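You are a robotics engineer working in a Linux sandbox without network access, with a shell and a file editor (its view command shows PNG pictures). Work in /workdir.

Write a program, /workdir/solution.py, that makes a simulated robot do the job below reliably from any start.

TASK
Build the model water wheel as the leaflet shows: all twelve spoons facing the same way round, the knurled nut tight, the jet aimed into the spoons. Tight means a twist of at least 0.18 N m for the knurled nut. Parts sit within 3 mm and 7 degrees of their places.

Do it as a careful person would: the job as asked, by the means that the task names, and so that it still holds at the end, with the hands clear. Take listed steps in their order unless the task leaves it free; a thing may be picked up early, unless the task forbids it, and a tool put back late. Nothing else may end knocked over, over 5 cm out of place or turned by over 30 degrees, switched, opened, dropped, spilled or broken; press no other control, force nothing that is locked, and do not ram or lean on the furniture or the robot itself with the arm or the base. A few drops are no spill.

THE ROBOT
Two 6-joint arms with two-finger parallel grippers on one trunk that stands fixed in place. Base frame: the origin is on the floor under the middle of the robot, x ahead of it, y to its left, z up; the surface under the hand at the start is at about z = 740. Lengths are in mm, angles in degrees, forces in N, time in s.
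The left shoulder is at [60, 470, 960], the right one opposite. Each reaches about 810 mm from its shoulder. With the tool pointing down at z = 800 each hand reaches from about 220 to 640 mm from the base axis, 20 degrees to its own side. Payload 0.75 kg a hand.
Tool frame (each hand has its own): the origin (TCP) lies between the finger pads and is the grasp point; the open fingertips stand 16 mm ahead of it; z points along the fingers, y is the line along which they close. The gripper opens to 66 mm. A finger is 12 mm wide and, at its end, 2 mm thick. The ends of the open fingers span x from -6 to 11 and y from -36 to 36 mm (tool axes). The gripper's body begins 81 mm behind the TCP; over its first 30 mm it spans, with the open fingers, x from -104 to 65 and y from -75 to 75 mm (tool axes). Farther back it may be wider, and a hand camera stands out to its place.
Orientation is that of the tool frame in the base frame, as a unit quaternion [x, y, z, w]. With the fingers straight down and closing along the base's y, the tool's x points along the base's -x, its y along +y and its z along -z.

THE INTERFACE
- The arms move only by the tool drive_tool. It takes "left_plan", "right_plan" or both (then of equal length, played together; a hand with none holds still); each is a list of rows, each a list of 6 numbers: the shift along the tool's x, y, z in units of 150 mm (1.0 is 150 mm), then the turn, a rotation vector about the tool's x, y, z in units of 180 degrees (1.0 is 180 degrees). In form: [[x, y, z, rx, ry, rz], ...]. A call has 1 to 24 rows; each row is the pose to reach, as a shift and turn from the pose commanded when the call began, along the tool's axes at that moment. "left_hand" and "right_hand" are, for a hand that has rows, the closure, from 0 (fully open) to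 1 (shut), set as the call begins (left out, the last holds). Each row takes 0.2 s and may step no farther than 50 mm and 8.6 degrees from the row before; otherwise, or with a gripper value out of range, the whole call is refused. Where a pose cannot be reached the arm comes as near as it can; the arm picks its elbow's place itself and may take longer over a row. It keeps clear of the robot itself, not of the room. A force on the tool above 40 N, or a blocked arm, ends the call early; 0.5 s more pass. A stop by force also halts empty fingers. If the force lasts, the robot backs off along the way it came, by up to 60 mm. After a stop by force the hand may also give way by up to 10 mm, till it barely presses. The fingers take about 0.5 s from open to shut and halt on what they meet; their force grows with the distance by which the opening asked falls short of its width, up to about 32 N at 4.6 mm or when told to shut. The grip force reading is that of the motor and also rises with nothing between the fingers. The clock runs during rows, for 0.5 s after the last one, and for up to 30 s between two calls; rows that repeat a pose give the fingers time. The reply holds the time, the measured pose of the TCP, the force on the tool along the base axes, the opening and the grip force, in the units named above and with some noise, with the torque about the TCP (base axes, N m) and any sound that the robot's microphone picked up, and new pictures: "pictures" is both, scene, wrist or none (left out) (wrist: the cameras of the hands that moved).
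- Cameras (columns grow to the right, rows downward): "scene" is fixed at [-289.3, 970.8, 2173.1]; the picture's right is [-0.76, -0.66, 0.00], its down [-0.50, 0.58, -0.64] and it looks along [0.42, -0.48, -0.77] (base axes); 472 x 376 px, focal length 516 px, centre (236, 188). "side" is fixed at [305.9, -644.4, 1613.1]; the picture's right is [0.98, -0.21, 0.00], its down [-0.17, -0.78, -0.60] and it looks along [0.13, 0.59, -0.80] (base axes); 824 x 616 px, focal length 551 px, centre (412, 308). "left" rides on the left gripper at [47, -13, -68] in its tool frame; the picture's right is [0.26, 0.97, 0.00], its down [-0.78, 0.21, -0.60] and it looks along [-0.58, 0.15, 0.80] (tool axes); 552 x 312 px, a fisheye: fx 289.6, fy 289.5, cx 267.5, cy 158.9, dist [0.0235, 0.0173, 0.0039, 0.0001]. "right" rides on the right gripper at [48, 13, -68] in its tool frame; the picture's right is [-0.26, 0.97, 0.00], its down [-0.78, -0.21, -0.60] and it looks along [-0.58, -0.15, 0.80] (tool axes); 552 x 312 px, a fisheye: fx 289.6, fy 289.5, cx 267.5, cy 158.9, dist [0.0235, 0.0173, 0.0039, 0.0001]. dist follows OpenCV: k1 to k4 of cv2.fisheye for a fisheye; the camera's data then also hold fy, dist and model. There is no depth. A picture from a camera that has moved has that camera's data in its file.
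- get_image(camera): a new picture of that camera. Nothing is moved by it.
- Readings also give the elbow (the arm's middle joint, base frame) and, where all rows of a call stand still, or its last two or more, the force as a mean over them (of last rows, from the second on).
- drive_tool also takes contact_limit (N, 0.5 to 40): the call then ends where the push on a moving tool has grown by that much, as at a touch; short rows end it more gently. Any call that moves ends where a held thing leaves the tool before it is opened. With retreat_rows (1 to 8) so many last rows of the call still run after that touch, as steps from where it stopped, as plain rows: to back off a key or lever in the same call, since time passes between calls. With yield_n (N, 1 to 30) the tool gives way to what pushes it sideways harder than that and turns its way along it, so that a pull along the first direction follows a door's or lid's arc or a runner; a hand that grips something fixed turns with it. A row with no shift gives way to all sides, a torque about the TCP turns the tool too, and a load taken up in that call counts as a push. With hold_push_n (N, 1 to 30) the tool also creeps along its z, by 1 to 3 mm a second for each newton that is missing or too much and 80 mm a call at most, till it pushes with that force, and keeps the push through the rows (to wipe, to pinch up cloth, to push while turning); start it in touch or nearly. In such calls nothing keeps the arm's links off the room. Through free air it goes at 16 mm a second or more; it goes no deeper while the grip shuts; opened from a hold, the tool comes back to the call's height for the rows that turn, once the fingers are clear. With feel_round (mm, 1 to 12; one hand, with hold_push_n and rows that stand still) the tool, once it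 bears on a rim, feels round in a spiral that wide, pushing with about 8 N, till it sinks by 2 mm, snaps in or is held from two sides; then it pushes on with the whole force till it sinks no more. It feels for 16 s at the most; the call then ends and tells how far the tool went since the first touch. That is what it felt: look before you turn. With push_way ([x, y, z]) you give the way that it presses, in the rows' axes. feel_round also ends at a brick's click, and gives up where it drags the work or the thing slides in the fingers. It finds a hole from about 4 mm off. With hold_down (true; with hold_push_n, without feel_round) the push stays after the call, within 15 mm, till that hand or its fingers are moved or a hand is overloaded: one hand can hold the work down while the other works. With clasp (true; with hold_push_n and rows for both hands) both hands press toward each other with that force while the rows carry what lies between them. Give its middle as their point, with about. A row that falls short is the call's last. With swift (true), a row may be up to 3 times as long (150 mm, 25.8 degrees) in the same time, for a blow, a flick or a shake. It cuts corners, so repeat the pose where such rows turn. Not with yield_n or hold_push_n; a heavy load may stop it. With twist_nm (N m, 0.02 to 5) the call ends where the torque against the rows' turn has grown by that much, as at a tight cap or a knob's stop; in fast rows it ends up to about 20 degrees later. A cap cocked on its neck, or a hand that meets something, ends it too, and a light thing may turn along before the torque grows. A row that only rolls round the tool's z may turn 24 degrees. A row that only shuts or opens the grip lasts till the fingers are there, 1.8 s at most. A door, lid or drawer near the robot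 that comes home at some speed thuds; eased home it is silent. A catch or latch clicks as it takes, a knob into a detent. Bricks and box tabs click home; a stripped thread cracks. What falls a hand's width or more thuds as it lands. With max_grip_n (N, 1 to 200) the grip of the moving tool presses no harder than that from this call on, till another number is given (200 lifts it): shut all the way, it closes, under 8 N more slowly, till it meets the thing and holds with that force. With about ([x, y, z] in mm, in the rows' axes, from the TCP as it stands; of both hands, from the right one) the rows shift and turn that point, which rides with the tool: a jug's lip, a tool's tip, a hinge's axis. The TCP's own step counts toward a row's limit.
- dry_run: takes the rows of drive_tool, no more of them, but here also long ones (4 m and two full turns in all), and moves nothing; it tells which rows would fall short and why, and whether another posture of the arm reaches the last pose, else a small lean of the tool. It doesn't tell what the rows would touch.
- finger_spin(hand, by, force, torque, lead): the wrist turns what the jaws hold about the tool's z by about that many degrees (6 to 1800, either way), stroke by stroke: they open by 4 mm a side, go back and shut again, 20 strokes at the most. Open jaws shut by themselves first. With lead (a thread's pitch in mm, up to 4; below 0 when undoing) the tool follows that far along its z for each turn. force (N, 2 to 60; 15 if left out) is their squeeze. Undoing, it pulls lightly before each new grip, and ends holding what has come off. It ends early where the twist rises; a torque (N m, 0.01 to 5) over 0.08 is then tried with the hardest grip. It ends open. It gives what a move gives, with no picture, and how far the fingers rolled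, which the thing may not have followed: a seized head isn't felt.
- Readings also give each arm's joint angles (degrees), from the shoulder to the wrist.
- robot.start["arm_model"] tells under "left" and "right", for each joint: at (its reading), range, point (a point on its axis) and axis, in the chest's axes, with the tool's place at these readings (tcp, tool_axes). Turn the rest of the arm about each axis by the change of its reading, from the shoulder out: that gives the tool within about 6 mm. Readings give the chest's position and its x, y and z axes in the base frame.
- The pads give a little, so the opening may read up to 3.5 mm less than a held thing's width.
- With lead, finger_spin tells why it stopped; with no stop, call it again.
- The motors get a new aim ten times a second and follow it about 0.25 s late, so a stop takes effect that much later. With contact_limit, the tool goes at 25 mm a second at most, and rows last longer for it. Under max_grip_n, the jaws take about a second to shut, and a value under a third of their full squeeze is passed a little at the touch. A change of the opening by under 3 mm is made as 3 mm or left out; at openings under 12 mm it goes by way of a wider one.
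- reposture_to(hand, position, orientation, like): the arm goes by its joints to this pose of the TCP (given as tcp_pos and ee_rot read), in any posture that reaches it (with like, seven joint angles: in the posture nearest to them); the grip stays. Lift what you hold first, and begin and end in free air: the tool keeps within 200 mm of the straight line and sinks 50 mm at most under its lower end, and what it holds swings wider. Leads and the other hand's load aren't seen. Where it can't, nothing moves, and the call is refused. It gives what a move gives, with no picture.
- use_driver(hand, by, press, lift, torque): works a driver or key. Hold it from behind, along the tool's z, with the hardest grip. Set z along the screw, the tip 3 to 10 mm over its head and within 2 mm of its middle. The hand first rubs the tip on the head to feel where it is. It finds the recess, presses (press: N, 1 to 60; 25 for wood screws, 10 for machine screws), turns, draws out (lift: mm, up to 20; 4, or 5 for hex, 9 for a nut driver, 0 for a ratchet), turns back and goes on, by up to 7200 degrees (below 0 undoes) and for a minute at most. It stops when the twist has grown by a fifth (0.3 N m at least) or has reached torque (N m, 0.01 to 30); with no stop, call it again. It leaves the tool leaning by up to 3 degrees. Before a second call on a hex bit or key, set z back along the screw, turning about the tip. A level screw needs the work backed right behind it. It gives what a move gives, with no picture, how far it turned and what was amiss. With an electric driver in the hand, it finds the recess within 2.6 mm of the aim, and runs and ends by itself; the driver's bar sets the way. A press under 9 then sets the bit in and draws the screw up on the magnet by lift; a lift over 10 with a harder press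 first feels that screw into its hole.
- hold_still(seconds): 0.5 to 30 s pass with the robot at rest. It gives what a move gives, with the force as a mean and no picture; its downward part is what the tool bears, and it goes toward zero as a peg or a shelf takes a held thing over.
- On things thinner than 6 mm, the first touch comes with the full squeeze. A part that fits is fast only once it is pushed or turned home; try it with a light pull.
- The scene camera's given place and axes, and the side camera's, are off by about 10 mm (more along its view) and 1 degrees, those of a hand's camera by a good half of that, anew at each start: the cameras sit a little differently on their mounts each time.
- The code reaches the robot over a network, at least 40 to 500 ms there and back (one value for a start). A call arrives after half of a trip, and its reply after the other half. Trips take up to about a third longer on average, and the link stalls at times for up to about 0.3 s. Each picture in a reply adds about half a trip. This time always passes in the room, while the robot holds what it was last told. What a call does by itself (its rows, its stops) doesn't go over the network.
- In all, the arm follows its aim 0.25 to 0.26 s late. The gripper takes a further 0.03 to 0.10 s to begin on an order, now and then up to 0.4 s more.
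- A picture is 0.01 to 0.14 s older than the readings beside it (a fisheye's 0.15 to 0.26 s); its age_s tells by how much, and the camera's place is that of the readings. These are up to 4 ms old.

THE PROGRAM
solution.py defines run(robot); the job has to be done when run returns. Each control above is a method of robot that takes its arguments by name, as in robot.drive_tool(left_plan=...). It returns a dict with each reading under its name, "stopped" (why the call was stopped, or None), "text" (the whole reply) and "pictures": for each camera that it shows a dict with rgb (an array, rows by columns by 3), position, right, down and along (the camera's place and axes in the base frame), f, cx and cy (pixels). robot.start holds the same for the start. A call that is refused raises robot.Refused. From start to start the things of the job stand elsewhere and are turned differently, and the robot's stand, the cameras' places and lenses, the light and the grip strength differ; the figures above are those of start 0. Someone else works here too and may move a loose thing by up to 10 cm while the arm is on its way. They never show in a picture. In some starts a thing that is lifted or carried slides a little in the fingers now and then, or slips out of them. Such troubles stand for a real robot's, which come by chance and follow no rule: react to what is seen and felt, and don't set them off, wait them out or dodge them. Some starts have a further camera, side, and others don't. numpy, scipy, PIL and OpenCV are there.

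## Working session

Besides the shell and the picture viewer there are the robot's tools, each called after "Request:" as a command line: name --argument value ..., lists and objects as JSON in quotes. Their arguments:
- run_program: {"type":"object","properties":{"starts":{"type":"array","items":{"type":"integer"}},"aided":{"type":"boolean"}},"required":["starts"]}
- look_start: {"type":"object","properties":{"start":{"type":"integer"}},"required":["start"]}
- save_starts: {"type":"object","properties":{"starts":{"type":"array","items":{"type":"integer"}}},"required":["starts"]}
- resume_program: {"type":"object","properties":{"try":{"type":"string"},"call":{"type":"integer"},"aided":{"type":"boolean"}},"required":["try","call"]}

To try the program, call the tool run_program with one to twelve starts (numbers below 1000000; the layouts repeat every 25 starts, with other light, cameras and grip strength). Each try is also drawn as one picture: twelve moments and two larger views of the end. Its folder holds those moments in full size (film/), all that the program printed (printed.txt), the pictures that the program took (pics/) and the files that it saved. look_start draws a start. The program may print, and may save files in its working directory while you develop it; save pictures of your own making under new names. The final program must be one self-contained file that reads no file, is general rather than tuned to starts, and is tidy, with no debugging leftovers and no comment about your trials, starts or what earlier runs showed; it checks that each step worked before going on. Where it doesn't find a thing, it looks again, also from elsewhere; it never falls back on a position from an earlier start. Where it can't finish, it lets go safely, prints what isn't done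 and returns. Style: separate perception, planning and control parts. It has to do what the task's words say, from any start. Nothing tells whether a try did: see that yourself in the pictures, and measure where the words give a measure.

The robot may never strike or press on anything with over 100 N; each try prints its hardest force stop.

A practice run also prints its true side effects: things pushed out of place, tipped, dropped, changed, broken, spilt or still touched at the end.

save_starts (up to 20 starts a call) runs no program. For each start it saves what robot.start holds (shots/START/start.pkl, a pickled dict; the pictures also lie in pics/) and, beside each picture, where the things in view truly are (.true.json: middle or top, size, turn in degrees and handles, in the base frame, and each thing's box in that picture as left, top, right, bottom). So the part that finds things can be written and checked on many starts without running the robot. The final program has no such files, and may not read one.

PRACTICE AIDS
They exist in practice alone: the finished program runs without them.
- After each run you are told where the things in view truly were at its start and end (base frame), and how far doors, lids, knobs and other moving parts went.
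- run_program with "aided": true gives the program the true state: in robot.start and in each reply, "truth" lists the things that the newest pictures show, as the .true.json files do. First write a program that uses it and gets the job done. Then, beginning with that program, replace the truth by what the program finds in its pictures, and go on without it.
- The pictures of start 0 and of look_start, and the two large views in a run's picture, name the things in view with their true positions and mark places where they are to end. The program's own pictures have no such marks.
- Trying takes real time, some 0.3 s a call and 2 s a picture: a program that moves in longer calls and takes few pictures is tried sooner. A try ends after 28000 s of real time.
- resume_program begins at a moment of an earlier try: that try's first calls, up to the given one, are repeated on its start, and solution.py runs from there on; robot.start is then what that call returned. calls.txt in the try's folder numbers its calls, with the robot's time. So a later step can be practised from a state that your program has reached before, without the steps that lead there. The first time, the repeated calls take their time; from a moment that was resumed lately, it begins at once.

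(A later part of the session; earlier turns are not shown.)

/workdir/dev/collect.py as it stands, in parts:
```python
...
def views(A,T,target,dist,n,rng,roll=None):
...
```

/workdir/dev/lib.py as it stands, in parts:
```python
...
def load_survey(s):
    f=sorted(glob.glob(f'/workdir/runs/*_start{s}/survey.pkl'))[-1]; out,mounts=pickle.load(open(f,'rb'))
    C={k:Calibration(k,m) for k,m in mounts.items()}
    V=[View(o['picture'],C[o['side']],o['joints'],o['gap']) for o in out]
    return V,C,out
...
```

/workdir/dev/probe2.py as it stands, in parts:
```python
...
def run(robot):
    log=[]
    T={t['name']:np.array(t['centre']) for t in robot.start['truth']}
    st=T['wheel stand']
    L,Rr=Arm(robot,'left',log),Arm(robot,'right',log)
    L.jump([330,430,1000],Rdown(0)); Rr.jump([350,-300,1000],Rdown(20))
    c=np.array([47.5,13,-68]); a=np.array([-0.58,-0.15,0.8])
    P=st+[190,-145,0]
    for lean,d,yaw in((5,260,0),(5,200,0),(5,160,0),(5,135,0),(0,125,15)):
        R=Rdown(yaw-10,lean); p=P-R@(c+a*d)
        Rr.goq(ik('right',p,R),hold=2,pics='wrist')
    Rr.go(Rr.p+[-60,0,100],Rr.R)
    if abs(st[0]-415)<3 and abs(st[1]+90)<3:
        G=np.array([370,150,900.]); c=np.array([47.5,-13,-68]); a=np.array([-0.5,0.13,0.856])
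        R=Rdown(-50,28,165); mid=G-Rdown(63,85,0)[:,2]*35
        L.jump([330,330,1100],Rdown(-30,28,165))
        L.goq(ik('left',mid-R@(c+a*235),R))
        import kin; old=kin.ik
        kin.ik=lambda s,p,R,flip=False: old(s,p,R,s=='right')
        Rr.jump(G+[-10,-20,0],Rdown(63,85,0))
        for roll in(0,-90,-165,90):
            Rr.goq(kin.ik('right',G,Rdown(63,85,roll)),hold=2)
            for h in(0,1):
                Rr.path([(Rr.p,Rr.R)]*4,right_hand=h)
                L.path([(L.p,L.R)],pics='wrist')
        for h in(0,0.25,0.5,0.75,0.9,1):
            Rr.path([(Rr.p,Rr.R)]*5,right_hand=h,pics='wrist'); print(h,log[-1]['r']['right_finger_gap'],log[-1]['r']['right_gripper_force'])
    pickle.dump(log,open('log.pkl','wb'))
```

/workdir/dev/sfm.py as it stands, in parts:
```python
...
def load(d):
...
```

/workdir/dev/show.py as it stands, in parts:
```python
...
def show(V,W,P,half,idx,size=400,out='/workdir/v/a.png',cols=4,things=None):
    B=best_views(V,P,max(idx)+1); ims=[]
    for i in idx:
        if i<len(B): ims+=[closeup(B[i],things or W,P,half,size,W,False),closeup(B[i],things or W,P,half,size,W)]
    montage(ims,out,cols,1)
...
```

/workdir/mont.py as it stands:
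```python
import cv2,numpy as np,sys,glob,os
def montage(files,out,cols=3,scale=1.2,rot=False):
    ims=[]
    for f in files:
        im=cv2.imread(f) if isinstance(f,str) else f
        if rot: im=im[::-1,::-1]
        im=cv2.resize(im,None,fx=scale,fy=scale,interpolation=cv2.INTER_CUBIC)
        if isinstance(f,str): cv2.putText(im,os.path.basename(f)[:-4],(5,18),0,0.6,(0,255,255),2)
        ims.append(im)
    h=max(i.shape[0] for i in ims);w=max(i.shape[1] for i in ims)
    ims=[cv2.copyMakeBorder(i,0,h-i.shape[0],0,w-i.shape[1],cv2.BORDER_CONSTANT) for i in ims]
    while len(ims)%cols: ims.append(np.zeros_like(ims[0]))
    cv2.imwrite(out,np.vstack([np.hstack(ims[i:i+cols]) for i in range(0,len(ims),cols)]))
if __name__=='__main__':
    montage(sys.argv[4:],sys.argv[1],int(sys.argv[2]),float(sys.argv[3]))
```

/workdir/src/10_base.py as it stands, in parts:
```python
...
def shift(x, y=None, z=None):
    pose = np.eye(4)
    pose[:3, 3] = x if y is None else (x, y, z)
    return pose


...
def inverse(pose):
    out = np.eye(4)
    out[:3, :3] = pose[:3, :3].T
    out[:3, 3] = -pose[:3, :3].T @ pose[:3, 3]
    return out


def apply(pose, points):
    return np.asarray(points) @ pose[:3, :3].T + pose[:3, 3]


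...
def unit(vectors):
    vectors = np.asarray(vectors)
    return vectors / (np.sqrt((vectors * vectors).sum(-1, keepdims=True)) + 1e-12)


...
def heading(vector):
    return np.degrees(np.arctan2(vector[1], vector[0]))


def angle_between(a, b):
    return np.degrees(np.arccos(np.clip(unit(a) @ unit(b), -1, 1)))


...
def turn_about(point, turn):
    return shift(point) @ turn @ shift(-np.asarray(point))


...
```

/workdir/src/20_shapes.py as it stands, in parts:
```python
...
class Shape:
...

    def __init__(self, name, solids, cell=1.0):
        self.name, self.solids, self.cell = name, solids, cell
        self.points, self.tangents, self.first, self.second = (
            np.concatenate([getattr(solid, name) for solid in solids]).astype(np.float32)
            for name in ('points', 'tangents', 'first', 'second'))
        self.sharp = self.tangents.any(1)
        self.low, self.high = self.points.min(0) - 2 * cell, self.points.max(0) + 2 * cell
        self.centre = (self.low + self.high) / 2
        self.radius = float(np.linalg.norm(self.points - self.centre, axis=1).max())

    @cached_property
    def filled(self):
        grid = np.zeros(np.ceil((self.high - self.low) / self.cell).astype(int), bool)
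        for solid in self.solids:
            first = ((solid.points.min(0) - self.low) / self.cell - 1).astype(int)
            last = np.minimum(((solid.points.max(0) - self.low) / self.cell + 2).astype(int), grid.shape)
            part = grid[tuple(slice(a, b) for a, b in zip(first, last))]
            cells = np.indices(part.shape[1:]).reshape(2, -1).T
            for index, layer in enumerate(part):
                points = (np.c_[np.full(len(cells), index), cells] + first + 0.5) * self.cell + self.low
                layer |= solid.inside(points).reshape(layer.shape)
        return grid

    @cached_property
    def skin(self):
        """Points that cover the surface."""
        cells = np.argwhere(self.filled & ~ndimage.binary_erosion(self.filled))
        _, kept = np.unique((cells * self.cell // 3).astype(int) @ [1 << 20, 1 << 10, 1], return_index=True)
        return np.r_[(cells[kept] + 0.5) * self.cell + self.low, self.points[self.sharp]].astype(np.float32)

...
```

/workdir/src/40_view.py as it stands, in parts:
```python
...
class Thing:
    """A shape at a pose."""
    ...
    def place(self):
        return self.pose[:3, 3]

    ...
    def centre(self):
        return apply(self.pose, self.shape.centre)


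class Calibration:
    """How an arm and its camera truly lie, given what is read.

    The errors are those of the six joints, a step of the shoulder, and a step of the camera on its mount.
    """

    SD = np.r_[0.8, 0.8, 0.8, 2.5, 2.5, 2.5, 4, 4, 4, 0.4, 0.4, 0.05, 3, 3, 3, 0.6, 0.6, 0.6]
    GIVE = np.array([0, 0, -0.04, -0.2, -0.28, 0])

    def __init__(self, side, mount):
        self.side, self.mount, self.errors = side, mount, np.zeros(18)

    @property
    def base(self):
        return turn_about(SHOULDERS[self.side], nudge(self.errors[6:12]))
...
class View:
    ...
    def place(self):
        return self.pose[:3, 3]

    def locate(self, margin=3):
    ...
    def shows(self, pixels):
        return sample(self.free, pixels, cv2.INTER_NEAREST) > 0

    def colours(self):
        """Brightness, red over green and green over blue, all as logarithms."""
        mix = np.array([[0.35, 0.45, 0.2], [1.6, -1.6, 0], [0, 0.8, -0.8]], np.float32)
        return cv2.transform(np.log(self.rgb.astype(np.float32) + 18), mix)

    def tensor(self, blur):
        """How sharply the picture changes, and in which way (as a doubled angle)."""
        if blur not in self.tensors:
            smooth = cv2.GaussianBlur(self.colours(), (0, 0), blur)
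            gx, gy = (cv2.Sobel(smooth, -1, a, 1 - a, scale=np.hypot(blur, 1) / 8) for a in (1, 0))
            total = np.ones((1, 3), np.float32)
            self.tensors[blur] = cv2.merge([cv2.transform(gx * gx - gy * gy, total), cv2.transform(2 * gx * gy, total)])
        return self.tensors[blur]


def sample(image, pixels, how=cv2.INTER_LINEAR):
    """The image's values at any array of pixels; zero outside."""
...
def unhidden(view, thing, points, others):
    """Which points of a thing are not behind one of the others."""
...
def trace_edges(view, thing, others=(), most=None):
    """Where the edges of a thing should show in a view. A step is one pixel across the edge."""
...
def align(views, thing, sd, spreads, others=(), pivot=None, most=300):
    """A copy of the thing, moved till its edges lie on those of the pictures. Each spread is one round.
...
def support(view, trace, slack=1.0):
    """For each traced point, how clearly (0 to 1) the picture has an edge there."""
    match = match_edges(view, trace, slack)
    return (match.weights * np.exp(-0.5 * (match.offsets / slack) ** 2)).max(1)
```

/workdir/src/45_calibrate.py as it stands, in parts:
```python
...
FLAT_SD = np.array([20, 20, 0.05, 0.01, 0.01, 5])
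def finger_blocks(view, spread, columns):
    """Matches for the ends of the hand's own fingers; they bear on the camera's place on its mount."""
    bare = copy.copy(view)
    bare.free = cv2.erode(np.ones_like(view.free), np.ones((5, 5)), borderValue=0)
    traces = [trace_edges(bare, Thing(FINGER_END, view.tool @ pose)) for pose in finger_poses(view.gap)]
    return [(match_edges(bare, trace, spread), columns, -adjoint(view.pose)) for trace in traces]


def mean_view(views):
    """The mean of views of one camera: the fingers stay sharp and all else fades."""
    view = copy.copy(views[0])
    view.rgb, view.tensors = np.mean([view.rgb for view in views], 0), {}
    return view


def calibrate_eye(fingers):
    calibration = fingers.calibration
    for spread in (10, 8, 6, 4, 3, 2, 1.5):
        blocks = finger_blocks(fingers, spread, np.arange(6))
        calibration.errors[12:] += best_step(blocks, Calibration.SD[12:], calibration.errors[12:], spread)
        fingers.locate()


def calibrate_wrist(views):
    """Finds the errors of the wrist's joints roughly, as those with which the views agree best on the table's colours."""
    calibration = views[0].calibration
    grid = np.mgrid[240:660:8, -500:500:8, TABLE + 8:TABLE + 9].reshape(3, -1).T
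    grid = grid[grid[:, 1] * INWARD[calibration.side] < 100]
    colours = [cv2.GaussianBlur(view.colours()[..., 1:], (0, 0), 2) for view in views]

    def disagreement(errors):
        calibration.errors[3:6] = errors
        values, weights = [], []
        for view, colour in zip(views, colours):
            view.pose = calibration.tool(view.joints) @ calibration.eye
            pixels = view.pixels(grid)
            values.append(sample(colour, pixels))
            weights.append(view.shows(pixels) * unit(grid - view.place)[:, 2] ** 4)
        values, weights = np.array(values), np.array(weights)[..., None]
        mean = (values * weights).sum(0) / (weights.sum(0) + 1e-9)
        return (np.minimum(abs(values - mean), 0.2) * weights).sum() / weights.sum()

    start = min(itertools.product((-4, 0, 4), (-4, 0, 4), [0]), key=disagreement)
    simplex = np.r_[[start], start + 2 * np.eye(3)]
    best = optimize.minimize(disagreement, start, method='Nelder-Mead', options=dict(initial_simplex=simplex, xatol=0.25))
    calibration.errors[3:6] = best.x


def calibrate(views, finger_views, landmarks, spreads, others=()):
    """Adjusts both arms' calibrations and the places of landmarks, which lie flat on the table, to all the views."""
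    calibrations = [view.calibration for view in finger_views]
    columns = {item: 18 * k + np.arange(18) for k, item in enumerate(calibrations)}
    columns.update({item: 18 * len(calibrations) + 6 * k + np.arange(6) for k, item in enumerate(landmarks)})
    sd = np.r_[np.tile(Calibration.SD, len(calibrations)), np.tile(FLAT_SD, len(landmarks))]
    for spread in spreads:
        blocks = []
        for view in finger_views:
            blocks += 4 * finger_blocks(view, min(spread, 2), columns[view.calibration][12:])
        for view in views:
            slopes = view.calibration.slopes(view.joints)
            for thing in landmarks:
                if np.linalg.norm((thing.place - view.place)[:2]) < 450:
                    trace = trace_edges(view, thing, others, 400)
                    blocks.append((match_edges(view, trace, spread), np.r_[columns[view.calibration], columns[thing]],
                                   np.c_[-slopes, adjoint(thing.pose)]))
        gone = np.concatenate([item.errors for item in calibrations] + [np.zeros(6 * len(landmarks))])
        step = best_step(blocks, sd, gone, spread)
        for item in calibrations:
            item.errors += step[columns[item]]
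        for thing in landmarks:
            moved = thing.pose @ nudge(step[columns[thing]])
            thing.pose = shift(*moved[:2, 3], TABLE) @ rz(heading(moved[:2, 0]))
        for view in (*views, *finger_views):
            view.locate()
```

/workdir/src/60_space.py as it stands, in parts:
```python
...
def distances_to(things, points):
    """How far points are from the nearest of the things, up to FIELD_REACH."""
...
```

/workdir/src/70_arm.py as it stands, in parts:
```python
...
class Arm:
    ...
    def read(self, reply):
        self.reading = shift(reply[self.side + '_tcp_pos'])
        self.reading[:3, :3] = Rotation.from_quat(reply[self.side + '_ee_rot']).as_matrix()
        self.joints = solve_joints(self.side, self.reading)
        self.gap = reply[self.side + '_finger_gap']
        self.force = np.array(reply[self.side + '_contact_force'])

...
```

View /workdir/v/a.png

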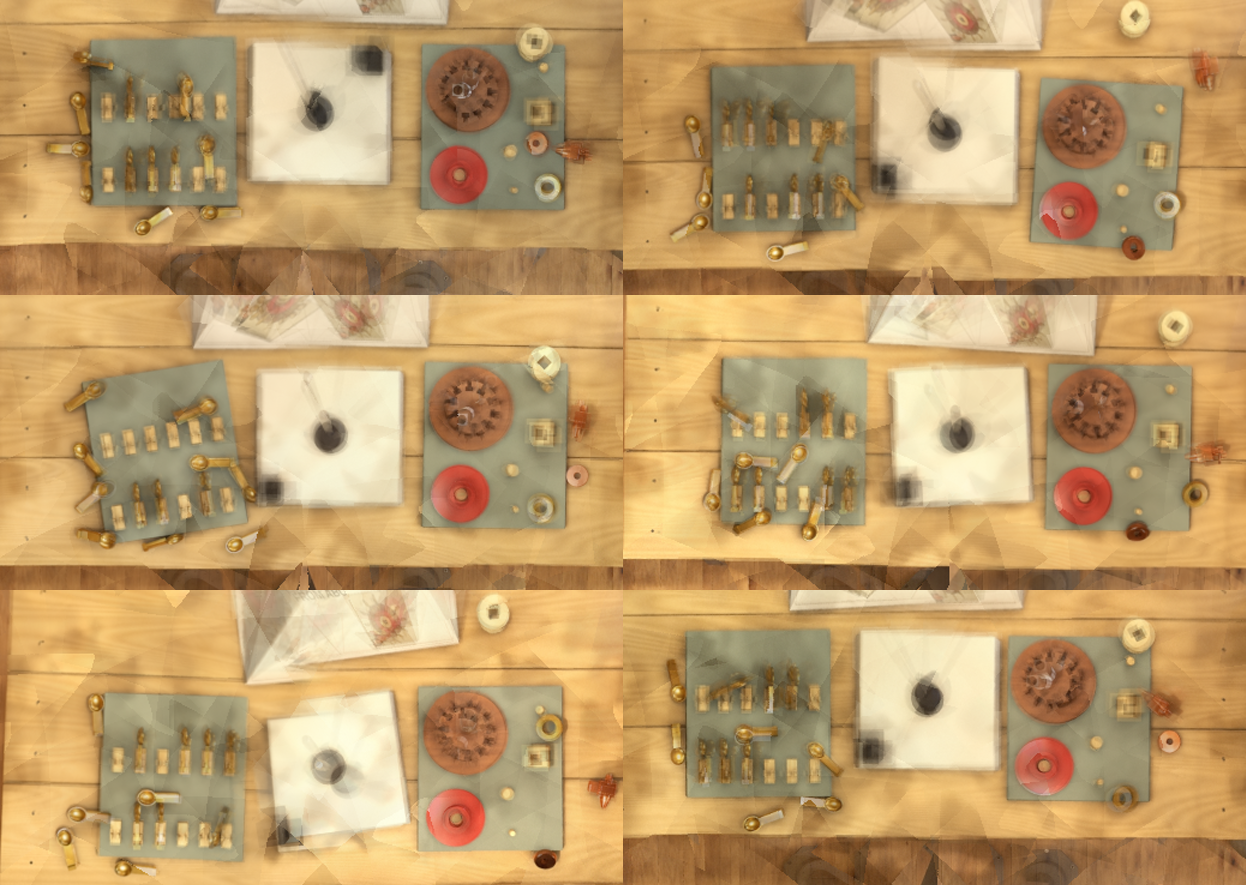

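```bash
cd /workdir; sed -i 's/0.4, 0.4, 0.05, 3, 3, 3, 0.6, 0.6, 0.6\]/0.4, 0.4, 0.05, 5, 5, 5, 0.6, 0.6, 0.6]/; s/0.8, 0.8, 0.8, 2.5, 2.5, 2.5/0.8, 0.8, 0.8, 3, 2.5, 3/' src/40_view.py
cat > src/50_find.py <<'E'
# ----------------------------------------------------------------------------------------------------------------
# Perception: finding things
# ----------------------------------------------------------------------------------------------------------------

WHOLE_TABLE = np.array([[180.0, -610.0], [790.0, 610.0]])


class Chart:
    """Views laid on a level plane and averaged: their colours, and their edges as doubled angles."""

    def __init__(self, views, z, bounds, cell):
        (x0, y0), (x1, y1) = bounds
        self.points = np.moveaxis(np.mgrid[x0:x1:cell, y0:y1:cell, z:z + 1][..., 0], 0, -1).astype(np.float32)
        self.z, self.cell = z, cell
        sums = np.zeros(self.points.shape[:2] + (6,), np.float32)
        for view in views:
            reach = 1.5 * (view.place[2] - z)
            first, last = (np.maximum((view.place[:2] + r - bounds[0]) / cell, 0).astype(int) for r in (-reach, reach))
            window = slice(first[0], last[0]), slice(first[1], last[1])
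            points = self.points[window]
            if min(points.shape[:2]) < 5:
                continue
            pixels = view.pixels(points)
            weight = cv2.erode(sample(view.free, pixels, cv2.INTER_NEAREST), np.ones((5, 5))) * unit(points - view.place)[..., 2] ** 4
            colours = sample(cv2.GaussianBlur(view.colours(), (0, 0), 0.45 * cell), pixels)
            gx, gy = (cv2.Sobel(colours, -1, 1 - a, a, scale=1 / 8) for a in (1, 0))
            edges = np.dstack([(gx * gx - gy * gy).sum(2), 2 * (gx * gy).sum(2)])
            edges /= np.linalg.norm(edges, axis=2, keepdims=True) + 0.05 ** 2
            sums[window] += np.dstack([colours, edges, np.ones_like(weight)]) * weight[..., None]
        self.seen = sums[..., 5] > 0.1
        self.colours = sums[..., :3] / (sums[..., 5:] + 1e-6)
        self.edges = sums[..., 3:5] / (sums[..., 5:] + 0.1)

    def kernel(self, points, values):
        """The values, spread over the cells about the origin in which the points lie."""
        half = int(abs(points[:, :2]).max() / self.cell) + 2
        kernel = np.zeros((2 * half + 1,) * 2, np.float32)
        np.add.at(kernel, tuple(np.round(points[:, :2] / self.cell).astype(int).T + half), values)
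        return cv2.GaussianBlur(kernel, (3, 3), 0.6) / len(points)

    def likeness(self, shape, pose, tint=None):
        """For each cell, how well the outline of a shape fits there as seen from above, and how much of it has a tint."""
        ids, across = shape.edges(apply(inverse(pose), 2000 * UP))
        points, (ax, ay, _) = apply(pose, shape.points[ids]), (across @ pose[:3, :3].T).T
        layers = [(self.edges[..., 0], points, ax * ax - ay * ay), (self.edges[..., 1], points, 2 * ax * ay)]
        if tint is not None:
            layers.append((tint, apply(pose, shape.skin), 1.0))
        return sum(cv2.filter2D(layer, -1, self.kernel(where, values), borderType=cv2.BORDER_CONSTANT)
                   for layer, where, values in layers)


def proposals(charts, shape, rests, count, apart, tints=None):
    """The best places for a shape in any of these orientations, no two nearer than apart (mm) unless turned."""
    found = []
    for rest in rests:
        centred = rest @ shift(-shape.centre)
        scores = np.array([chart.likeness(shape, centred, tint) for chart, tint in zip(charts, tints or [None] * len(charts))])
        best = scores.max(0)
        peaks = np.argwhere(best == cv2.dilate(best, np.ones((int(2 * apart / charts[0].cell) + 1,) * 2)))
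        for x, y in peaks[np.argsort(-best[tuple(peaks.T)])[:count]]:
            found.append((best[x, y], Thing(shape, shift(charts[scores[:, x, y].argmax()].points[x, y]) @ centred)))
    kept = []
    for _, thing in sorted(found, key=lambda item: -item[0]):
        if len(kept) < count and not any(np.linalg.norm((thing.centre - other.centre)[:2]) < apart
                                         and angle_between(thing.pose[:3, 0], other.pose[:3, 0]) < 35 for other in kept):
            kept.append(thing)
    return kept


def best_views(views, point, count):
    """Those views that show a point best."""
    def merit(view):
        way = point - view.place
        around = view.pixels(point + 20 * np.array([[1, 0, 0], [-1, 0, 0], [0, 1, 0], [0, -1, 0], [0, 0, 0]]))
        return view.shows(around).mean() ** 2 * -way[2] / (way @ way)
    return [view for view in sorted(views, key=merit, reverse=True)[:count] if merit(view) > 0]


def edge_share(views, thing, others=(), slack=1.0):
    """How much of a thing's edges the views bear out, and how many of its points they show."""
    values = np.concatenate([[0.0]] + [support(view, trace_edges(view, thing, others, 300), slack) for view in views])
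    return values.sum() / (len(values) + 10), len(values)


def find_landmark(views, shape, bounds):
    """The rack, the tray or the stand, flat on the table."""
    chart = Chart(views, TABLE + (19 if shape is STAND else MAT), bounds, 4.0)
    found = []
    for guess in proposals([chart], shape, [rz(yaw) for yaw in range(0, 180, 3)], 3, 20):
        for yaw in (0, 90, 180, 270):
            pose = shift(*guess.centre[:2], TABLE) @ rz(heading(guess.pose[:2, 0]) + yaw)
            near = best_views(views, guess.centre, 8)
            thing = align(near, Thing(shape, pose), FLAT_SD, (7, 5, 3), pivot=pose, most=250)
            found.append((edge_share(near, thing, slack=2.0)[0], thing))
    return max(found, key=lambda item: item[0])
E
cd dev; cat > t4.py <<'E'
from lib import *
for s in map(int,sys.argv[1:]):
    V,C,out=load_survey(s); t=time.time(); F=[]
    for side in C:
        U=[v for v in V if v.calibration.side==side]; f=mean_view(U); calibrate_eye(f); F.append(f)
        for v in U: v.locate()
        calibrate_wrist(U)
        for v in U: v.locate()
    t1=time.time()
    L=[find_landmark([v for v in V if sd in(None,v.calibration.side)],sh,np.array(b)) for sh,sd,b in((RACK,LEFT,[[150,0],[750,600.]]),(TRAY,RIGHT,[[150,-620],[750,-50.]]),(STAND,None,[[150,-350],[750,300.]]))]
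    t2=time.time(); W=[t for _,t in L]
    calibrate(V,F,W,(6,4,3,2,1.5,1.2),W); t3=time.time()
    T={t['name']:t for o in out for t in o['truth']}
    print(s,np.round([t1-t,t2-t1,t3-t2],1),np.array([x for x,_ in L]),np.array([edge_share(best_views(V,w.centre,12),w,W)[0] for w in W]),*[np.r_[w.place[:2],heading(w.pose[:2,0])].round(1) for w in W],T['wheel stand']['centre'],T['wheel stand']['yaw'],
      np.array([np.mean([(m.weights*np.exp(-.5*m.offsets**2)).max(1).mean() for m,_,_ in finger_blocks(f,1,None)]) for f in F]))
    pickle.dump(({k:c.errors for k,c in C.items()},[w.pose for w in W]),open(f'/workdir/v/cal{s}.pkl','wb'))
E
export OMP_NUM_THREADS=1 OPENBLAS_NUM_THREADS=1; python3 t4.py 0 1 2 3 4 5 6 & python3 t4.py 7 8 9 10 11 12; wait
```

```text
7 [1.9 3.  1. ] [0.63 0.74 0.59] [0.61 0.8  0.76] [465.3 250.4  -1. ] [ 455.6 -351.2   -1. ] [473.1 -58.2   2.3] [467.0, -48.0, 793.0] -87.0 [0.91 0.87]
8 [2.  2.8 1. ] [0.69 0.51 0.39] [0.61 0.79 0.74] [407.6 209.3  -0. ] [ 407.5 -392.5   -0. ] [417.1 -87.2  -6.1] [414.0, -86.0, 793.0] -96.0 [0.91 0.91]
9 [2.2 2.8 1. ] [0.68 0.78 0.56] [0.55 0.74 0.54] [397.3 247.2  -2.2] [ 404.4 -337.3    1.2] [403.1 -44.7   8.5] [409.0, -49.0, 793.0] -83.0 [0.88 0.91]
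10 [2.3 2.9 1. ] [0.75 0.64 0.55] [0.66 0.76 0.75] [452.8 209.3   0.1] [ 452.2 -391.7   -0.1] [462.5 -95.8   0.3] [464.0, -95.0, 793.0] -90.0 [0.91 0.81]
11 [2.3 2.8 1. ] [0.66 0.83 0.65] [0.67 0.78 0.76] [505.1 313.    0.2] [ 504.3 -271.6    0. ] [527.2   5.8   0.2] [525.0, 3.0, 793.0] -90.0 [0.91 0.88]
12 [2.2 2.9 1. ] [0.59 0.74 0.46] [0.61 0.77 0.73] [405.1 311.3   0. ] [ 405.1 -290.2   -0. ] [420.6   5.6   8. ] [420.0, 5.0, 793.0] -82.0 [0.91 0.87]
0 [2.3 3.1 1.1] [0.65 0.82 0.47] [0.69 0.75 0.77] [502.4 312.6   0.3] [ 500.5 -268.7    0. ] [514.7  11.8   0.3] [515.0, 10.0, 793.0] -90.0 [0.9  0.89]
1 [2.  2.9 1. ] [0.64 0.82 0.6 ] [0.64 0.78 0.76] [504.7 260.9   0. ] [ 505.2 -340.2    0. ] [519.8 -21.9 179.9] [520.0, -23.0, 793.0] 90.0 [0.91 0.87]
2 [2. 3. 1.] [0.65 0.67 0.48] [0.61 0.77 0.73] [450.3 258.4  -0. ] [ 441.4 -329.5    1.9] [460.9 -42.1   0.1] [465.0, -40.0, 793.0] -90.0 [0.91 0.89]
3 [2.1 2.8 1. ] [0.63 0.83 0.62] [0.57 0.75 0.71] [458.6 259.7  -0.5] [ 440.2 -327.7   -4.3] [492.7 -34.7  -1.5] [491.0, -34.0, 793.0] -91.0 [0.89 0.9 ]
4 [2.1 2.8 1. ] [0.73 0.64 0.6 ] [0.66 0.75 0.72] [394.5 205.4  -2. ] [ 388.8 -381.5   -2.3] [ 377.4 -107.1   -0.7] [387.0, -102.0, 793.0] -90.0 [0.91 0.88]
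5 [2.1 2.8 1. ] [0.76 0.77 0.64] [0.64 0.81 0.72] [450.2 257.    8.6] [ 459.  -343.    -0.2] [470.  -42.2  -0.1] [465.0, -40.0, 793.0] -90.0 [0.88 0.85]
6 [2.  2.9 1. ] [0.65 0.8  0.56] [0.59 0.73 0.76] [501.7 311.6  -0.1] [ 502.1 -289.1    0.1] [521.4   4.5  -8.3] [525.0, 3.0, 793.0] -98.0 [0.88 0.87]
```

```bash
cd /workdir; python3 - <<'E'
s=open('/workdir/src/40_view.py').read()
s=s.replace('''        self.side, self.mount, self.errors = side, mount, np.zeros(18)
''','''        self.side, self.mount, self.errors = side, mount, np.zeros(18)
        self.wood = np.zeros(3, np.float32)
''').replace('''"""Brightness, red over green and green over blue, all as logarithms."""''','''"""Brightness, red over green and green over blue, as logarithms, and less those of the table's wood."""''').replace("+ 18), mix)","+ 18), mix) - self.calibration.wood")
s=s.replace('''a step of the shoulder, and a step of the camera on its mount.
''','''a step of the shoulder, and a step of the camera on its mount. wood is
    the table's colour as this camera sees it.
''')
open('/workdir/src/40_view.py','w').write(s)
s=open('/workdir/src/45_calibrate.py').read()
s=s.replace('''def calibrate(views,''','''def calibrate_colour(views):
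    chart = Chart(views, TABLE, WHOLE_TABLE, 8.0)
    colours = chart.colours[chart.seen]
    wood = np.percentile(colours, 60, axis=0)
    for _ in range(5):
        wood = np.average(colours, 0, np.exp(-np.square((colours - wood) / [0.3, 0.1, 0.1]).sum(1)) + 1e-9)
    views[0].calibration.wood += wood


def calibrate(views,''')
open('/workdir/src/45_calibrate.py','w').write(s)
E
cd dev; cat >> lib.py <<'E'
def load_cal(s):
    V,C,out=load_survey(s); e,P=pickle.load(open(f'/workdir/v/cal{s}.pkl','rb'))
    for k in C: C[k].errors=e[k]
    for v in V: v.locate()
    for k in C: calibrate_colour([v for v in V if v.calibration.side==k])
    W=[Thing(a,p) for a,p in zip((RACK,TRAY,STAND),P)]
    T={}
    for o in out:
        for t in o['truth']: T[(t['name'],tuple(t['centre'])) if 'spoon' in t['name'] else t['name']]=t
    return V,C,W,T
E
cat > t5.py <<'E'
from lib import *
ims=[]
for s in(0,2,4,8,10,12):
    V,C,W,T=load_cal(s); ch=Chart(V,756,WHOLE_TABLE,2.0); c=ch.colours[::-1,::-1][20:,20:-10]
    print(s,[x.wood for x in C.values()])
    g=np.clip(128+np.hstack([c[...,1],c[...,2]*1.5])*200,0,255).astype(np.uint8); ims.append(cv2.applyColorMap(g,cv2.COLORMAP_TURBO))
montage(ims,'/workdir/v/a.png',1,0.85)
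E
export OMP_NUM_THREADS=1 OPENBLAS_NUM_THREADS=1; python3 t5.py
```

```text
0 [array([5.03, 0.46, 0.47], dtype=float32), array([4.89, 0.54, 0.48], dtype=float32)]
2 [array([4.88, 0.56, 0.48], dtype=float32), array([5.02, 0.54, 0.46], dtype=float32)]
4 [array([4.94, 0.52, 0.46], dtype=float32), array([4.95, 0.54, 0.46], dtype=float32)]
8 [array([4.98, 0.46, 0.47], dtype=float32), array([5.05, 0.47, 0.46], dtype=float32)]
10 [array([5.13, 0.45, 0.44], dtype=float32), array([5.13, 0.56, 0.47], dtype=float32)]
12 [array([5.01, 0.51, 0.46], dtype=float32), array([4.98, 0.54, 0.47], dtype=float32)]
```

View /workdir/v/a.png

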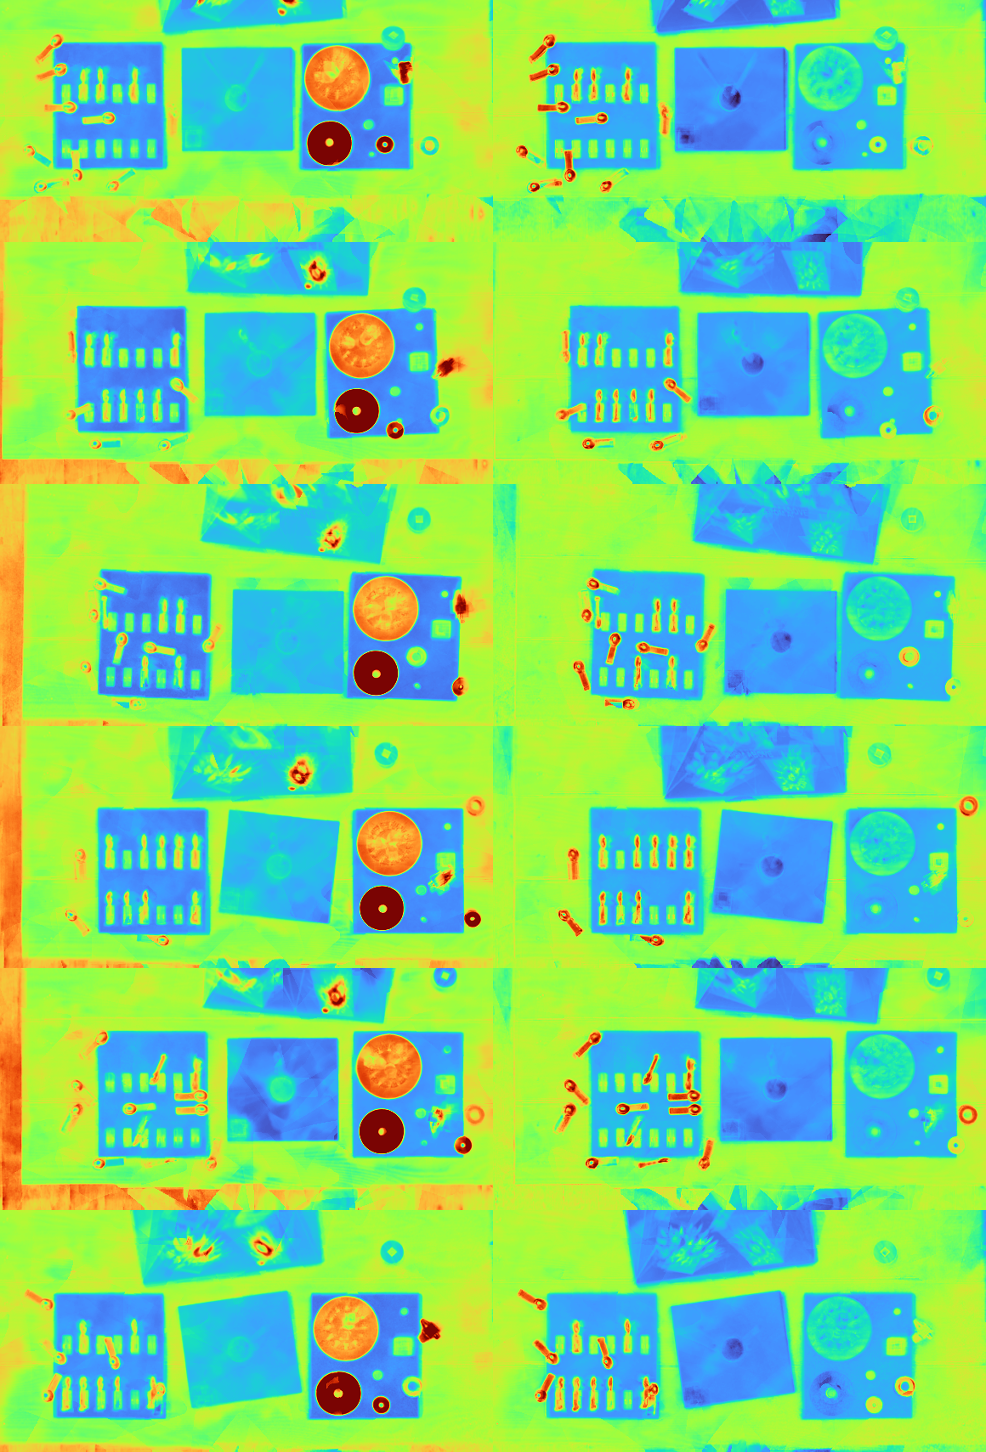

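```bash
cd /workdir; cat > src/50_find.py <<'E'
# ----------------------------------------------------------------------------------------------------------------
# Perception: finding things
# ----------------------------------------------------------------------------------------------------------------

WHOLE_TABLE = np.array([[170.0, -620.0], [860.0, 620.0]])


def ramp(values, low, high):
    return np.clip((values - low) / (high - low), 0, 1)


def glare(colours):
    return 0.6 * ramp(colours[..., 0], 0.35, 0.55)


def brass(colours):
    return np.maximum(ramp(colours[..., 2], 0.02, 0.16) * ramp(colours[..., 1], 0.55, 0.35), glare(colours))


def copper(colours):
    return np.maximum(ramp(colours[..., 1], 0.15, 0.4) * ramp(colours[..., 2], -0.3, -0.15), 0.7 * glare(colours))


def red_paint(colours):
    return ramp(colours[..., 1], 0.35, 0.7) * ramp(colours[..., 2], 0.0, -0.15)


def dark_wood(colours):
    return ramp(colours[..., 1], 0.0, 0.15) * ramp(colours[..., 1], 0.7, 0.5) * ramp(colours[..., 2], 0.05, -0.05)


def pale_wood(colours):
    return (ramp(colours[..., 1], -0.02, -0.12) * ramp(colours[..., 1], -0.45, -0.35) * ramp(colours[..., 0], -0.45, -0.15)
            * ramp(colours[..., 2], -0.3, -0.22) * ramp(colours[..., 2], 0.08, 0.0))


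def turned(poses, step, span=360):
    return [rz(yaw) @ pose for pose in poses for yaw in range(0, span, step)]


def leaning(angle):
    return [rz(yaw) @ rx(angle) @ rz(-yaw) for yaw in range(0, 360, 45)]


Looks = namedtuple('Looks', 'tint heights rests twins')
RING_RESTS = [rx(0), *leaning(25), *turned([rx(90)], 20, 180)]
LOOKS = {
    HUB: Looks(dark_wood, (19, 31), turned([rx(0)], 5, 30), turned([rx(0)], 30, 90)),
    COVER: Looks(red_paint, (6, 16), [rx(0), *leaning(15)], [rx(0), rx(180)]),
    WASHER: Looks(copper, (8, 13, 18, 25), RING_RESTS, [rx(0)]),
    NOZZLE: Looks(copper, (18, 28, 38), turned([rx(90), rx(-90), *[ry(a) for a in range(0, 360, 30)]], 20), [rx(0), rx(180)]),
    NUT: Looks(brass, (12, 17, 22, 29), RING_RESTS, [rx(0)]),
    PULLEY: Looks(pale_wood, (18, 23, 28, 35), RING_RESTS, turned([rx(0)], 22, 80)),
    SPOON: Looks(brass, (7, 13, 19, 25, 31), turned([rx(-90), rx(0), rx(180)], 10), [rx(a) for a in (0, 90, 180, 270)])}


class Chart:
    """Views laid on a level plane and averaged: their colours, a tint, and their edges as doubled angles."""

    def __init__(self, views, z, bounds, cell, tint=None):
        (x0, y0), (x1, y1) = bounds
        self.points = np.moveaxis(np.mgrid[x0:x1:cell, y0:y1:cell, z:z + 1][..., 0], 0, -1).astype(np.float32)
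        self.cell = cell
        sums = np.zeros(self.points.shape[:2] + (7,), np.float32)
        for view in views:
            reach = 1.5 * (view.place[2] - z)
            first, last = (np.maximum((view.place[:2] + r - bounds[0]) / cell, 0).astype(int) for r in (-reach, reach))
            window = slice(first[0], last[0]), slice(first[1], last[1])
            points = self.points[window]
            if min(points.shape[:2]) < 5:
                continue
            pixels = view.pixels(points)
            weight = cv2.erode(sample(view.free, pixels, cv2.INTER_NEAREST), np.ones((5, 5)))
            if weight.any():
                weight = weight * np.square(np.square(unit(points - view.place)[..., 2]))
                colours = view.colours(sample(cv2.GaussianBlur(view.rgb, (0, 0), 0.45 * cell), pixels))
                gx, gy = (cv2.Sobel(colours, -1, 1 - a, a, scale=1 / 8) for a in (1, 0))
                edges = np.dstack([dot(gx, gx) - dot(gy, gy), 2 * dot(gx, gy)])
                edges /= np.hypot(edges[..., :1], edges[..., 1:]) + 0.05 ** 2
                sums[window] += np.dstack([colours, edges, tint(colours) if tint else 0 * weight, np.ones_like(weight)]) * weight[..., None]
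        self.seen = sums[..., 6] > 0.1
        self.colours = sums[..., :3] / (sums[..., 6:] + 1e-6)
        self.layers = cv2.split(sums[..., 3:6] / (sums[..., 6:] + 0.1))


def stencil(shape, pose, cell):
    """What a shape looks like from above, to go with the layers of a chart."""
    ids, across = shape.edges(apply(inverse(pose), 2000 * UP))
    outline, (ax, ay, _) = apply(pose, shape.points[ids]), (across @ pose[:3, :3].T).T
    half = int(shape.radius / cell) + 2
    kernels = []
    for points, values in ((outline, ax * ax - ay * ay), (outline, 2 * ax * ay), (apply(pose, shape.skin), 0.6)):
        kernel = np.zeros((2 * half + 1,) * 2, np.float32)
        np.add.at(kernel, tuple(np.round(points[:, :2] / cell).astype(int).T + half), values)
        kernels.append(cv2.GaussianBlur(kernel, (3, 3), 0.6) / len(points))
    return kernels


def proposals(charts, shape, rests, count, apart):
    """The best places for a shape in any of these orientations; no two are both near and turned alike."""
    found, cell = [], charts[0].cell
    for rest in rests:
        centred = rest @ shift(-shape.centre)
        kernels = stencil(shape, centred, cell)
        scores = np.array([sum(cv2.filter2D(layer, -1, kernel, borderType=cv2.BORDER_CONSTANT)
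                               for layer, kernel in zip(chart.layers, kernels)) for chart in charts])
        best = scores.max(0)
        peaks = np.argwhere(best == cv2.dilate(best, np.ones((int(2 * apart / cell) + 1,) * 2)))
        for x, y in peaks[np.argsort(-best[tuple(peaks.T)])[:count]]:
            found.append((best[x, y], Thing(shape, shift(charts[scores[:, x, y].argmax()].points[x, y]) @ centred)))
    kept = []
    for score, thing in sorted(found, key=lambda item: -item[0]):
        if not any(np.linalg.norm((thing.centre - other.centre)[:2]) < apart and alike(thing, other) for _, other in kept):
            kept.append((score, thing))
            if len(kept) == count:
                break
    return kept


def alike(a, b):
    """Whether two things of one shape are turned much the same way."""
    return all(angle_between(a.pose[:3, axis], b.pose[:3, axis]) < 35 for axis in ((0, 2) if a.shape is NOZZLE else (0,)))


def best_views(views, point, count):
    """Those views that show a point best."""
    around = point + 20 * np.array([[1, 0, 0], [-1, 0, 0], [0, 1, 0], [0, -1, 0], [0, 0, 0]])
    merits = [view.shows(view.pixels(around)).mean() ** 2 * (view.place - point)[2] / np.square(view.place - point).sum()
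              for view in views]
    return [views[k] for k in np.argsort(merits)[::-1][:count] if merits[k] > 0]


def edge_share(views, thing, others=(), slack=1.0):
    """How much of a thing's edges the views bear out."""
    values = np.concatenate([[0.0]] + [support(view, trace_edges(view, thing, others, 300), slack) for view in views])
    return values.sum() / (len(values) + 10)


def tint_share(views, thing, others=()):
    """How much of a thing has the right colour in the views."""
    points, values = apply(thing.pose, thing.shape.outline), [[0.0]]
    for view in views:
        pixels = view.pixels(points + 0.1 * (thing.centre - points))
        seen = view.shows(pixels) & unhidden(view, thing, points, others)
        values.append(LOOKS[thing.shape].tint(view.colours(sample(view.rgb, pixels)[None]))[0, seen])
    return np.concatenate(values).mean()


def merit(views, thing, others=(), slack=1.0):
    return edge_share(views, thing, others, slack) + 0.4 * tint_share(views, thing, others)


def overlap(a, b):
    """How deep two things are in each other."""
    return -distances_to([b], apply(a.pose, a.shape.outline)).min()


def find_landmark(views, shape, bounds):
    """The rack, the tray or the stand, flat on the table, and how well the views bear it out."""
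    chart = Chart(views, TABLE + (19 if shape is STAND else MAT), np.array(bounds), 4.0)
    found = []
    for _, guess in proposals([chart], shape, turned([rx(0)], 3, 180), 3, 20):
        near = best_views(views, guess.centre, 8)
        for yaw in (0, 90, 180, 270):
            pose = shift(*guess.centre[:2], TABLE) @ rz(heading(guess.pose[:2, 0]) + yaw)
            thing = align(near, Thing(shape, pose), FLAT_SD, (7, 5, 3), pivot=pose, most=250)
            found.append((edge_share(near, thing, slack=2.0), thing))
    return max(found, key=lambda item: item[0])


def settle(views, guess, others):
    """The best fit near a guess, among the ways of lying that look alike from above; and its merit."""
    shape, sd = guess.shape, np.array([8, 8, 8, 15, 15, 15])
    near = best_views(views, guess.centre, 6)
    tries = [align(near[:4], Thing(shape, guess.pose @ turn_about(shape.centre, twin)), sd, (6, 4, 2.4), most=120)
             for twin in LOOKS[shape].twins]
    tries = sorted(tries, key=lambda thing: -merit(near[:4], thing, slack=1.5))[:2]
    tries = [align(near, thing, sd, (2.4, 1.5, 1.2), others, most=200) for thing in tries]
    return max(((merit(near, thing, others), thing) for thing in tries), key=lambda item: item[0])


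def windows(views, shape, bounds, known):
    """Parts of the table that have the colour of a shape and are not taken by a known thing."""
    looks = LOOKS[shape]
    chart = Chart(views, TABLE + np.mean(looks.heights), bounds, 4.0, looks.tint)
    tint = chart.layers[2]
    for thing in known:
        if thing.shape in LOOKS:
            cells = np.round((apply(thing.pose, thing.shape.outline)[:, 1::-1] - bounds[0, ::-1]) / 4).astype(np.int32)
            cv2.fillConvexPoly(tint, cv2.convexHull(cells), 0)
    size = int(min(shape.radius, 50) / 5) | 1
    tint = cv2.blur(tint, (size, size))
    labels, _ = ndimage.label(cv2.dilate(np.uint8(tint > 0.25), np.ones((size, size))))
    boxes = sorted(ndimage.find_objects(labels), key=lambda box: -tint[box].max())
    return [bounds[0] + 4 * np.array([[x.start, y.start], [x.stop, y.stop]]) + np.array([[-0.8], [0.8]]) * shape.radius for x, y in boxes]


def find(views, shape, known, count=1, bounds=WHOLE_TABLE):
    """Up to so many things of a shape, beside the known ones; the best first."""
    looks, guesses = LOOKS[shape], []
    for window in windows(views, shape, bounds, known)[:count + 5]:
        charts = [Chart(views, TABLE + height, window, 2.0, looks.tint) for height in looks.heights]
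        guesses += proposals(charts, shape, looks.rests, 2 * count + (10 if shape is NOZZLE else 3), 12)
    guesses = [guess for _, guess in sorted(guesses, key=lambda item: -item[0]) if all(overlap(guess, other) < 6 for other in known if other.shape in LOOKS)]
    fits = [settle(views, guess, known) for guess in guesses[:2 * count + (12 if shape is NOZZLE else 5)]]
    found = []
    for value, thing in sorted(fits, key=lambda item: -item[0]):
        if all(overlap(thing, other) < 2.2 for other in known + [t for _, t in found] if other.shape in LOOKS):
            found.append((value, thing))
    return found
E
python3 - <<'E'
s=open('/workdir/src/40_view.py').read()
s=s.replace("def colours(self):","def colours(self, rgb):").replace("np.log(self.rgb.astype(np.float32) + 18)","np.log(rgb.astype(np.float32) + 18)").replace("self.colours(), (0, 0), blur","self.colours(self.rgb), (0, 0), blur")
open('/workdir/src/40_view.py','w').write(s)
s=open('/workdir/src/45_calibrate.py').read()
s=s.replace("view.colours()[..., 1:]","view.colours(view.rgb)[..., 1:]")
open('/workdir/src/45_calibrate.py','w').write(s)
s=open('/workdir/src/20_shapes.py').read()
s=s.replace('''    @cached_property
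    def field(self):''','''    @cached_property
    def outline(self):
        """Fewer points of the surface, a few hundred, with the outermost among them."""
        points = self.skin[np.argsort(-np.linalg.norm(self.skin - self.centre, axis=1))]
        return points[np.unique((points // (self.radius / 9)).astype(int) @ [1 << 20, 1 << 10, 1], return_index=True)[1]]

    @cached_property
    def field(self):''')
s=s.replace('''def __init__(self, name, solids, cell=1.0):
        self.name, self.solids, self.cell = name, solids, cell''','''def __init__(self, name, solids, cell=1.0, mass=0.0):
        self.name, self.solids, self.cell, self.mass = name, solids, cell, mass''')
open('/workdir/src/20_shapes.py','w').write(s)
E
cd dev; cat > t6.py <<'E'
from lib import *
for s in map(int,sys.argv[1:]):
    V,C,W,T=load_cal(s); known=list(W); line=f'{s}:'
    for shape in LOOKS:
        t=time.time(); n=12 if shape is SPOON else 1
        f=find(V,shape,known,n); known+=[x for _,x in f[:n]]
        line+=f' {shape.name}({time.time()-t:.0f}s) '+' '.join(f'{v*100:.0f}' for v,_ in f[:n])+' | '+' '.join(f'{v*100:.0f}' for v,_ in f[n:n+1])
    off=W[2].place-T['wheel stand']['centre']; off[2]=0
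    sp=[k for k in known if k.shape is SPOON]
    d=[min(np.linalg.norm(k.centre-off-t['centre']) for k in sp) for key,t in T.items() if 'spoon' in t['name']]
    print(line,'\n   ',np.round(sorted(d)[-4:],1),flush=True)
    pickle.dump([(k.shape.name,k.pose) for k in known],open(f'/workdir/v/things{s}.pkl','wb'))
E
export OMP_NUM_THREADS=1 OPENBLAS_NUM_THREADS=1; python3 t6.py 0 1 2 3 4 5 6 & python3 t6.py 7 8 9 10 11 12; wait
```

```text
0: hub(3s) 99 | 41 cover(1s) 110 | 41 washer(1s) 112 | 112 nozzle(11s) 93 | 91 nut(2s) 82 | 73 pulley(4s) 87 | 52 spoon(20s) 98 97 96 95 94 94 94 92 92 91 83 |  
    [ 3.6  4.1  4.1 56.4]
7: hub(3s) 97 | 43 cover(1s) 116 | 40 washer(3s) 112 | 112 nozzle(20s) 103 | 103 nut(2s) 107 | 74 pulley(5s) 91 | 54 spoon(13s) 91 91 88 88 88 88 87 87 86 86 85 85 | 84 
    [ 44.5  66.6 117.4 127.8]
8: hub(2s) 97 | 41 cover(1s) 113 | 32 washer(1s) 119 | 64 nozzle(12s) 98 | 98 nut(1s) 103 | 95 pulley(4s) 90 | 59 spoon(16s) 101 100 97 97 97 97 96 96 95 95 95 92 | 92 
    [ 2.   2.3 39.6 79.4]
1: hub(3s) 96 | 96 cover(1s) 115 | 21 washer(2s) 105 | 76 nozzle(15s) 103 | 103 nut(2s) 74 | 69 pulley(4s) 94 | 52 spoon(21s) 98 97 95 95 94 93 91 91 90 89 77 |  
    [ 1.7  2.8  3.4 67.1]
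9: hub(2s) 98 | 40 cover(1s) 88 | 28 washer(2s) 77 | 75 nozzle(14s) 83 | 49 nut(1s) 105 | 66 pulley(6s) 79 | 79 spoon(17s) 88 87 87 86 85 81 80 79 78 75 74 74 | 70 
    [20.3 21.4 21.8 41.5]
2: hub(2s) 94 | 38 cover(1s) 107 | 21 washer(2s) 98 | 98 nozzle(15s) 102 | 102 nut(1s) 75 | 75 pulley(4s) 91 | 51 spoon(16s) 98 98 97 93 93 93 93 92 92 92 91 80 | 67 
    [ 1.9  2.   2.6 98.3]
3: hub(3s) 94 | 57 cover(1s) 109 | 46 washer(2s) 100 | 82 nozzle(12s) 100 | 100 nut(1s) 100 | 70 pulley(4s) 86 | 86 spoon(13s) 95 95 89 88 88 88 87 85 85 85 84 84 | 84 
    [ 4.8 40.  40.  92.6]
10: hub(2s) 92 | 34 cover(1s) 118 | 29 washer(3s) 108 | 70 nozzle(19s) 59 | 58 nut(2s) 94 | 74 pulley(4s) 87 | 59 spoon(20s) 92 92 92 91 91 91 90 90 90 89 87 87 | 74 
    [ 2.   2.3  2.7 55.9]
4: hub(2s) 101 | 46 cover(1s) 111 | 38 washer(1s) 105 | 105 nozzle(12s) 99 | 99 nut(1s) 84 | 71 pulley(3s) 87 | 60 spoon(19s) 105 102 97 96 94 91 91 90 89 86 80 67 | 59 
    [  4.9   4.9   5.  100.8]
11: hub(2s) 99 | 42 cover(1s) 110 | 28 washer(2s) 109 | 70 nozzle(14s) 104 | 104 nut(1s) 101 | 76 pulley(3s) 93 | 57 spoon(15s) 98 96 95 95 93 93 93 89 86 82 79 78 | 60 
    [3.6 3.9 5.5 6.5]
12: hub(2s) 96 | 36 cover(1s) 106 | 67 washer(1s) 103 | 102 nozzle(10s) 93 | 52 nut(1s) 104 | 77 pulley(4s) 91 | 56 spoon(17s) 94 94 91 91 90 90 87 86 86 86 85 84 | 84 
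    [ 2.2  3.1 24.7 67.5]
5: hub(2s) 95 | 32 cover(1s) 114 | 27 washer(3s) 110 | 99 nozzle(22s) 102 | 102 nut(2s) 69 | 66 pulley(5s) 90 | 90 spoon(25s) 95 94 92 91 91 91 90 87 86 85 81 44 |  
    [  2.6   2.6   3.3 112.9]
6: hub(2s) 92 | 92 cover(1s) 110 | 33 washer(3s) 107 | 106 nozzle(21s) 100 | 51 nut(2s) 97 | 67 pulley(5s) 84 | 84 spoon(23s) 89 88 88 83 83 79 77 77 76 71 71 70 | 60 
    [ 3.8  4.9  8.5 56.4]
```

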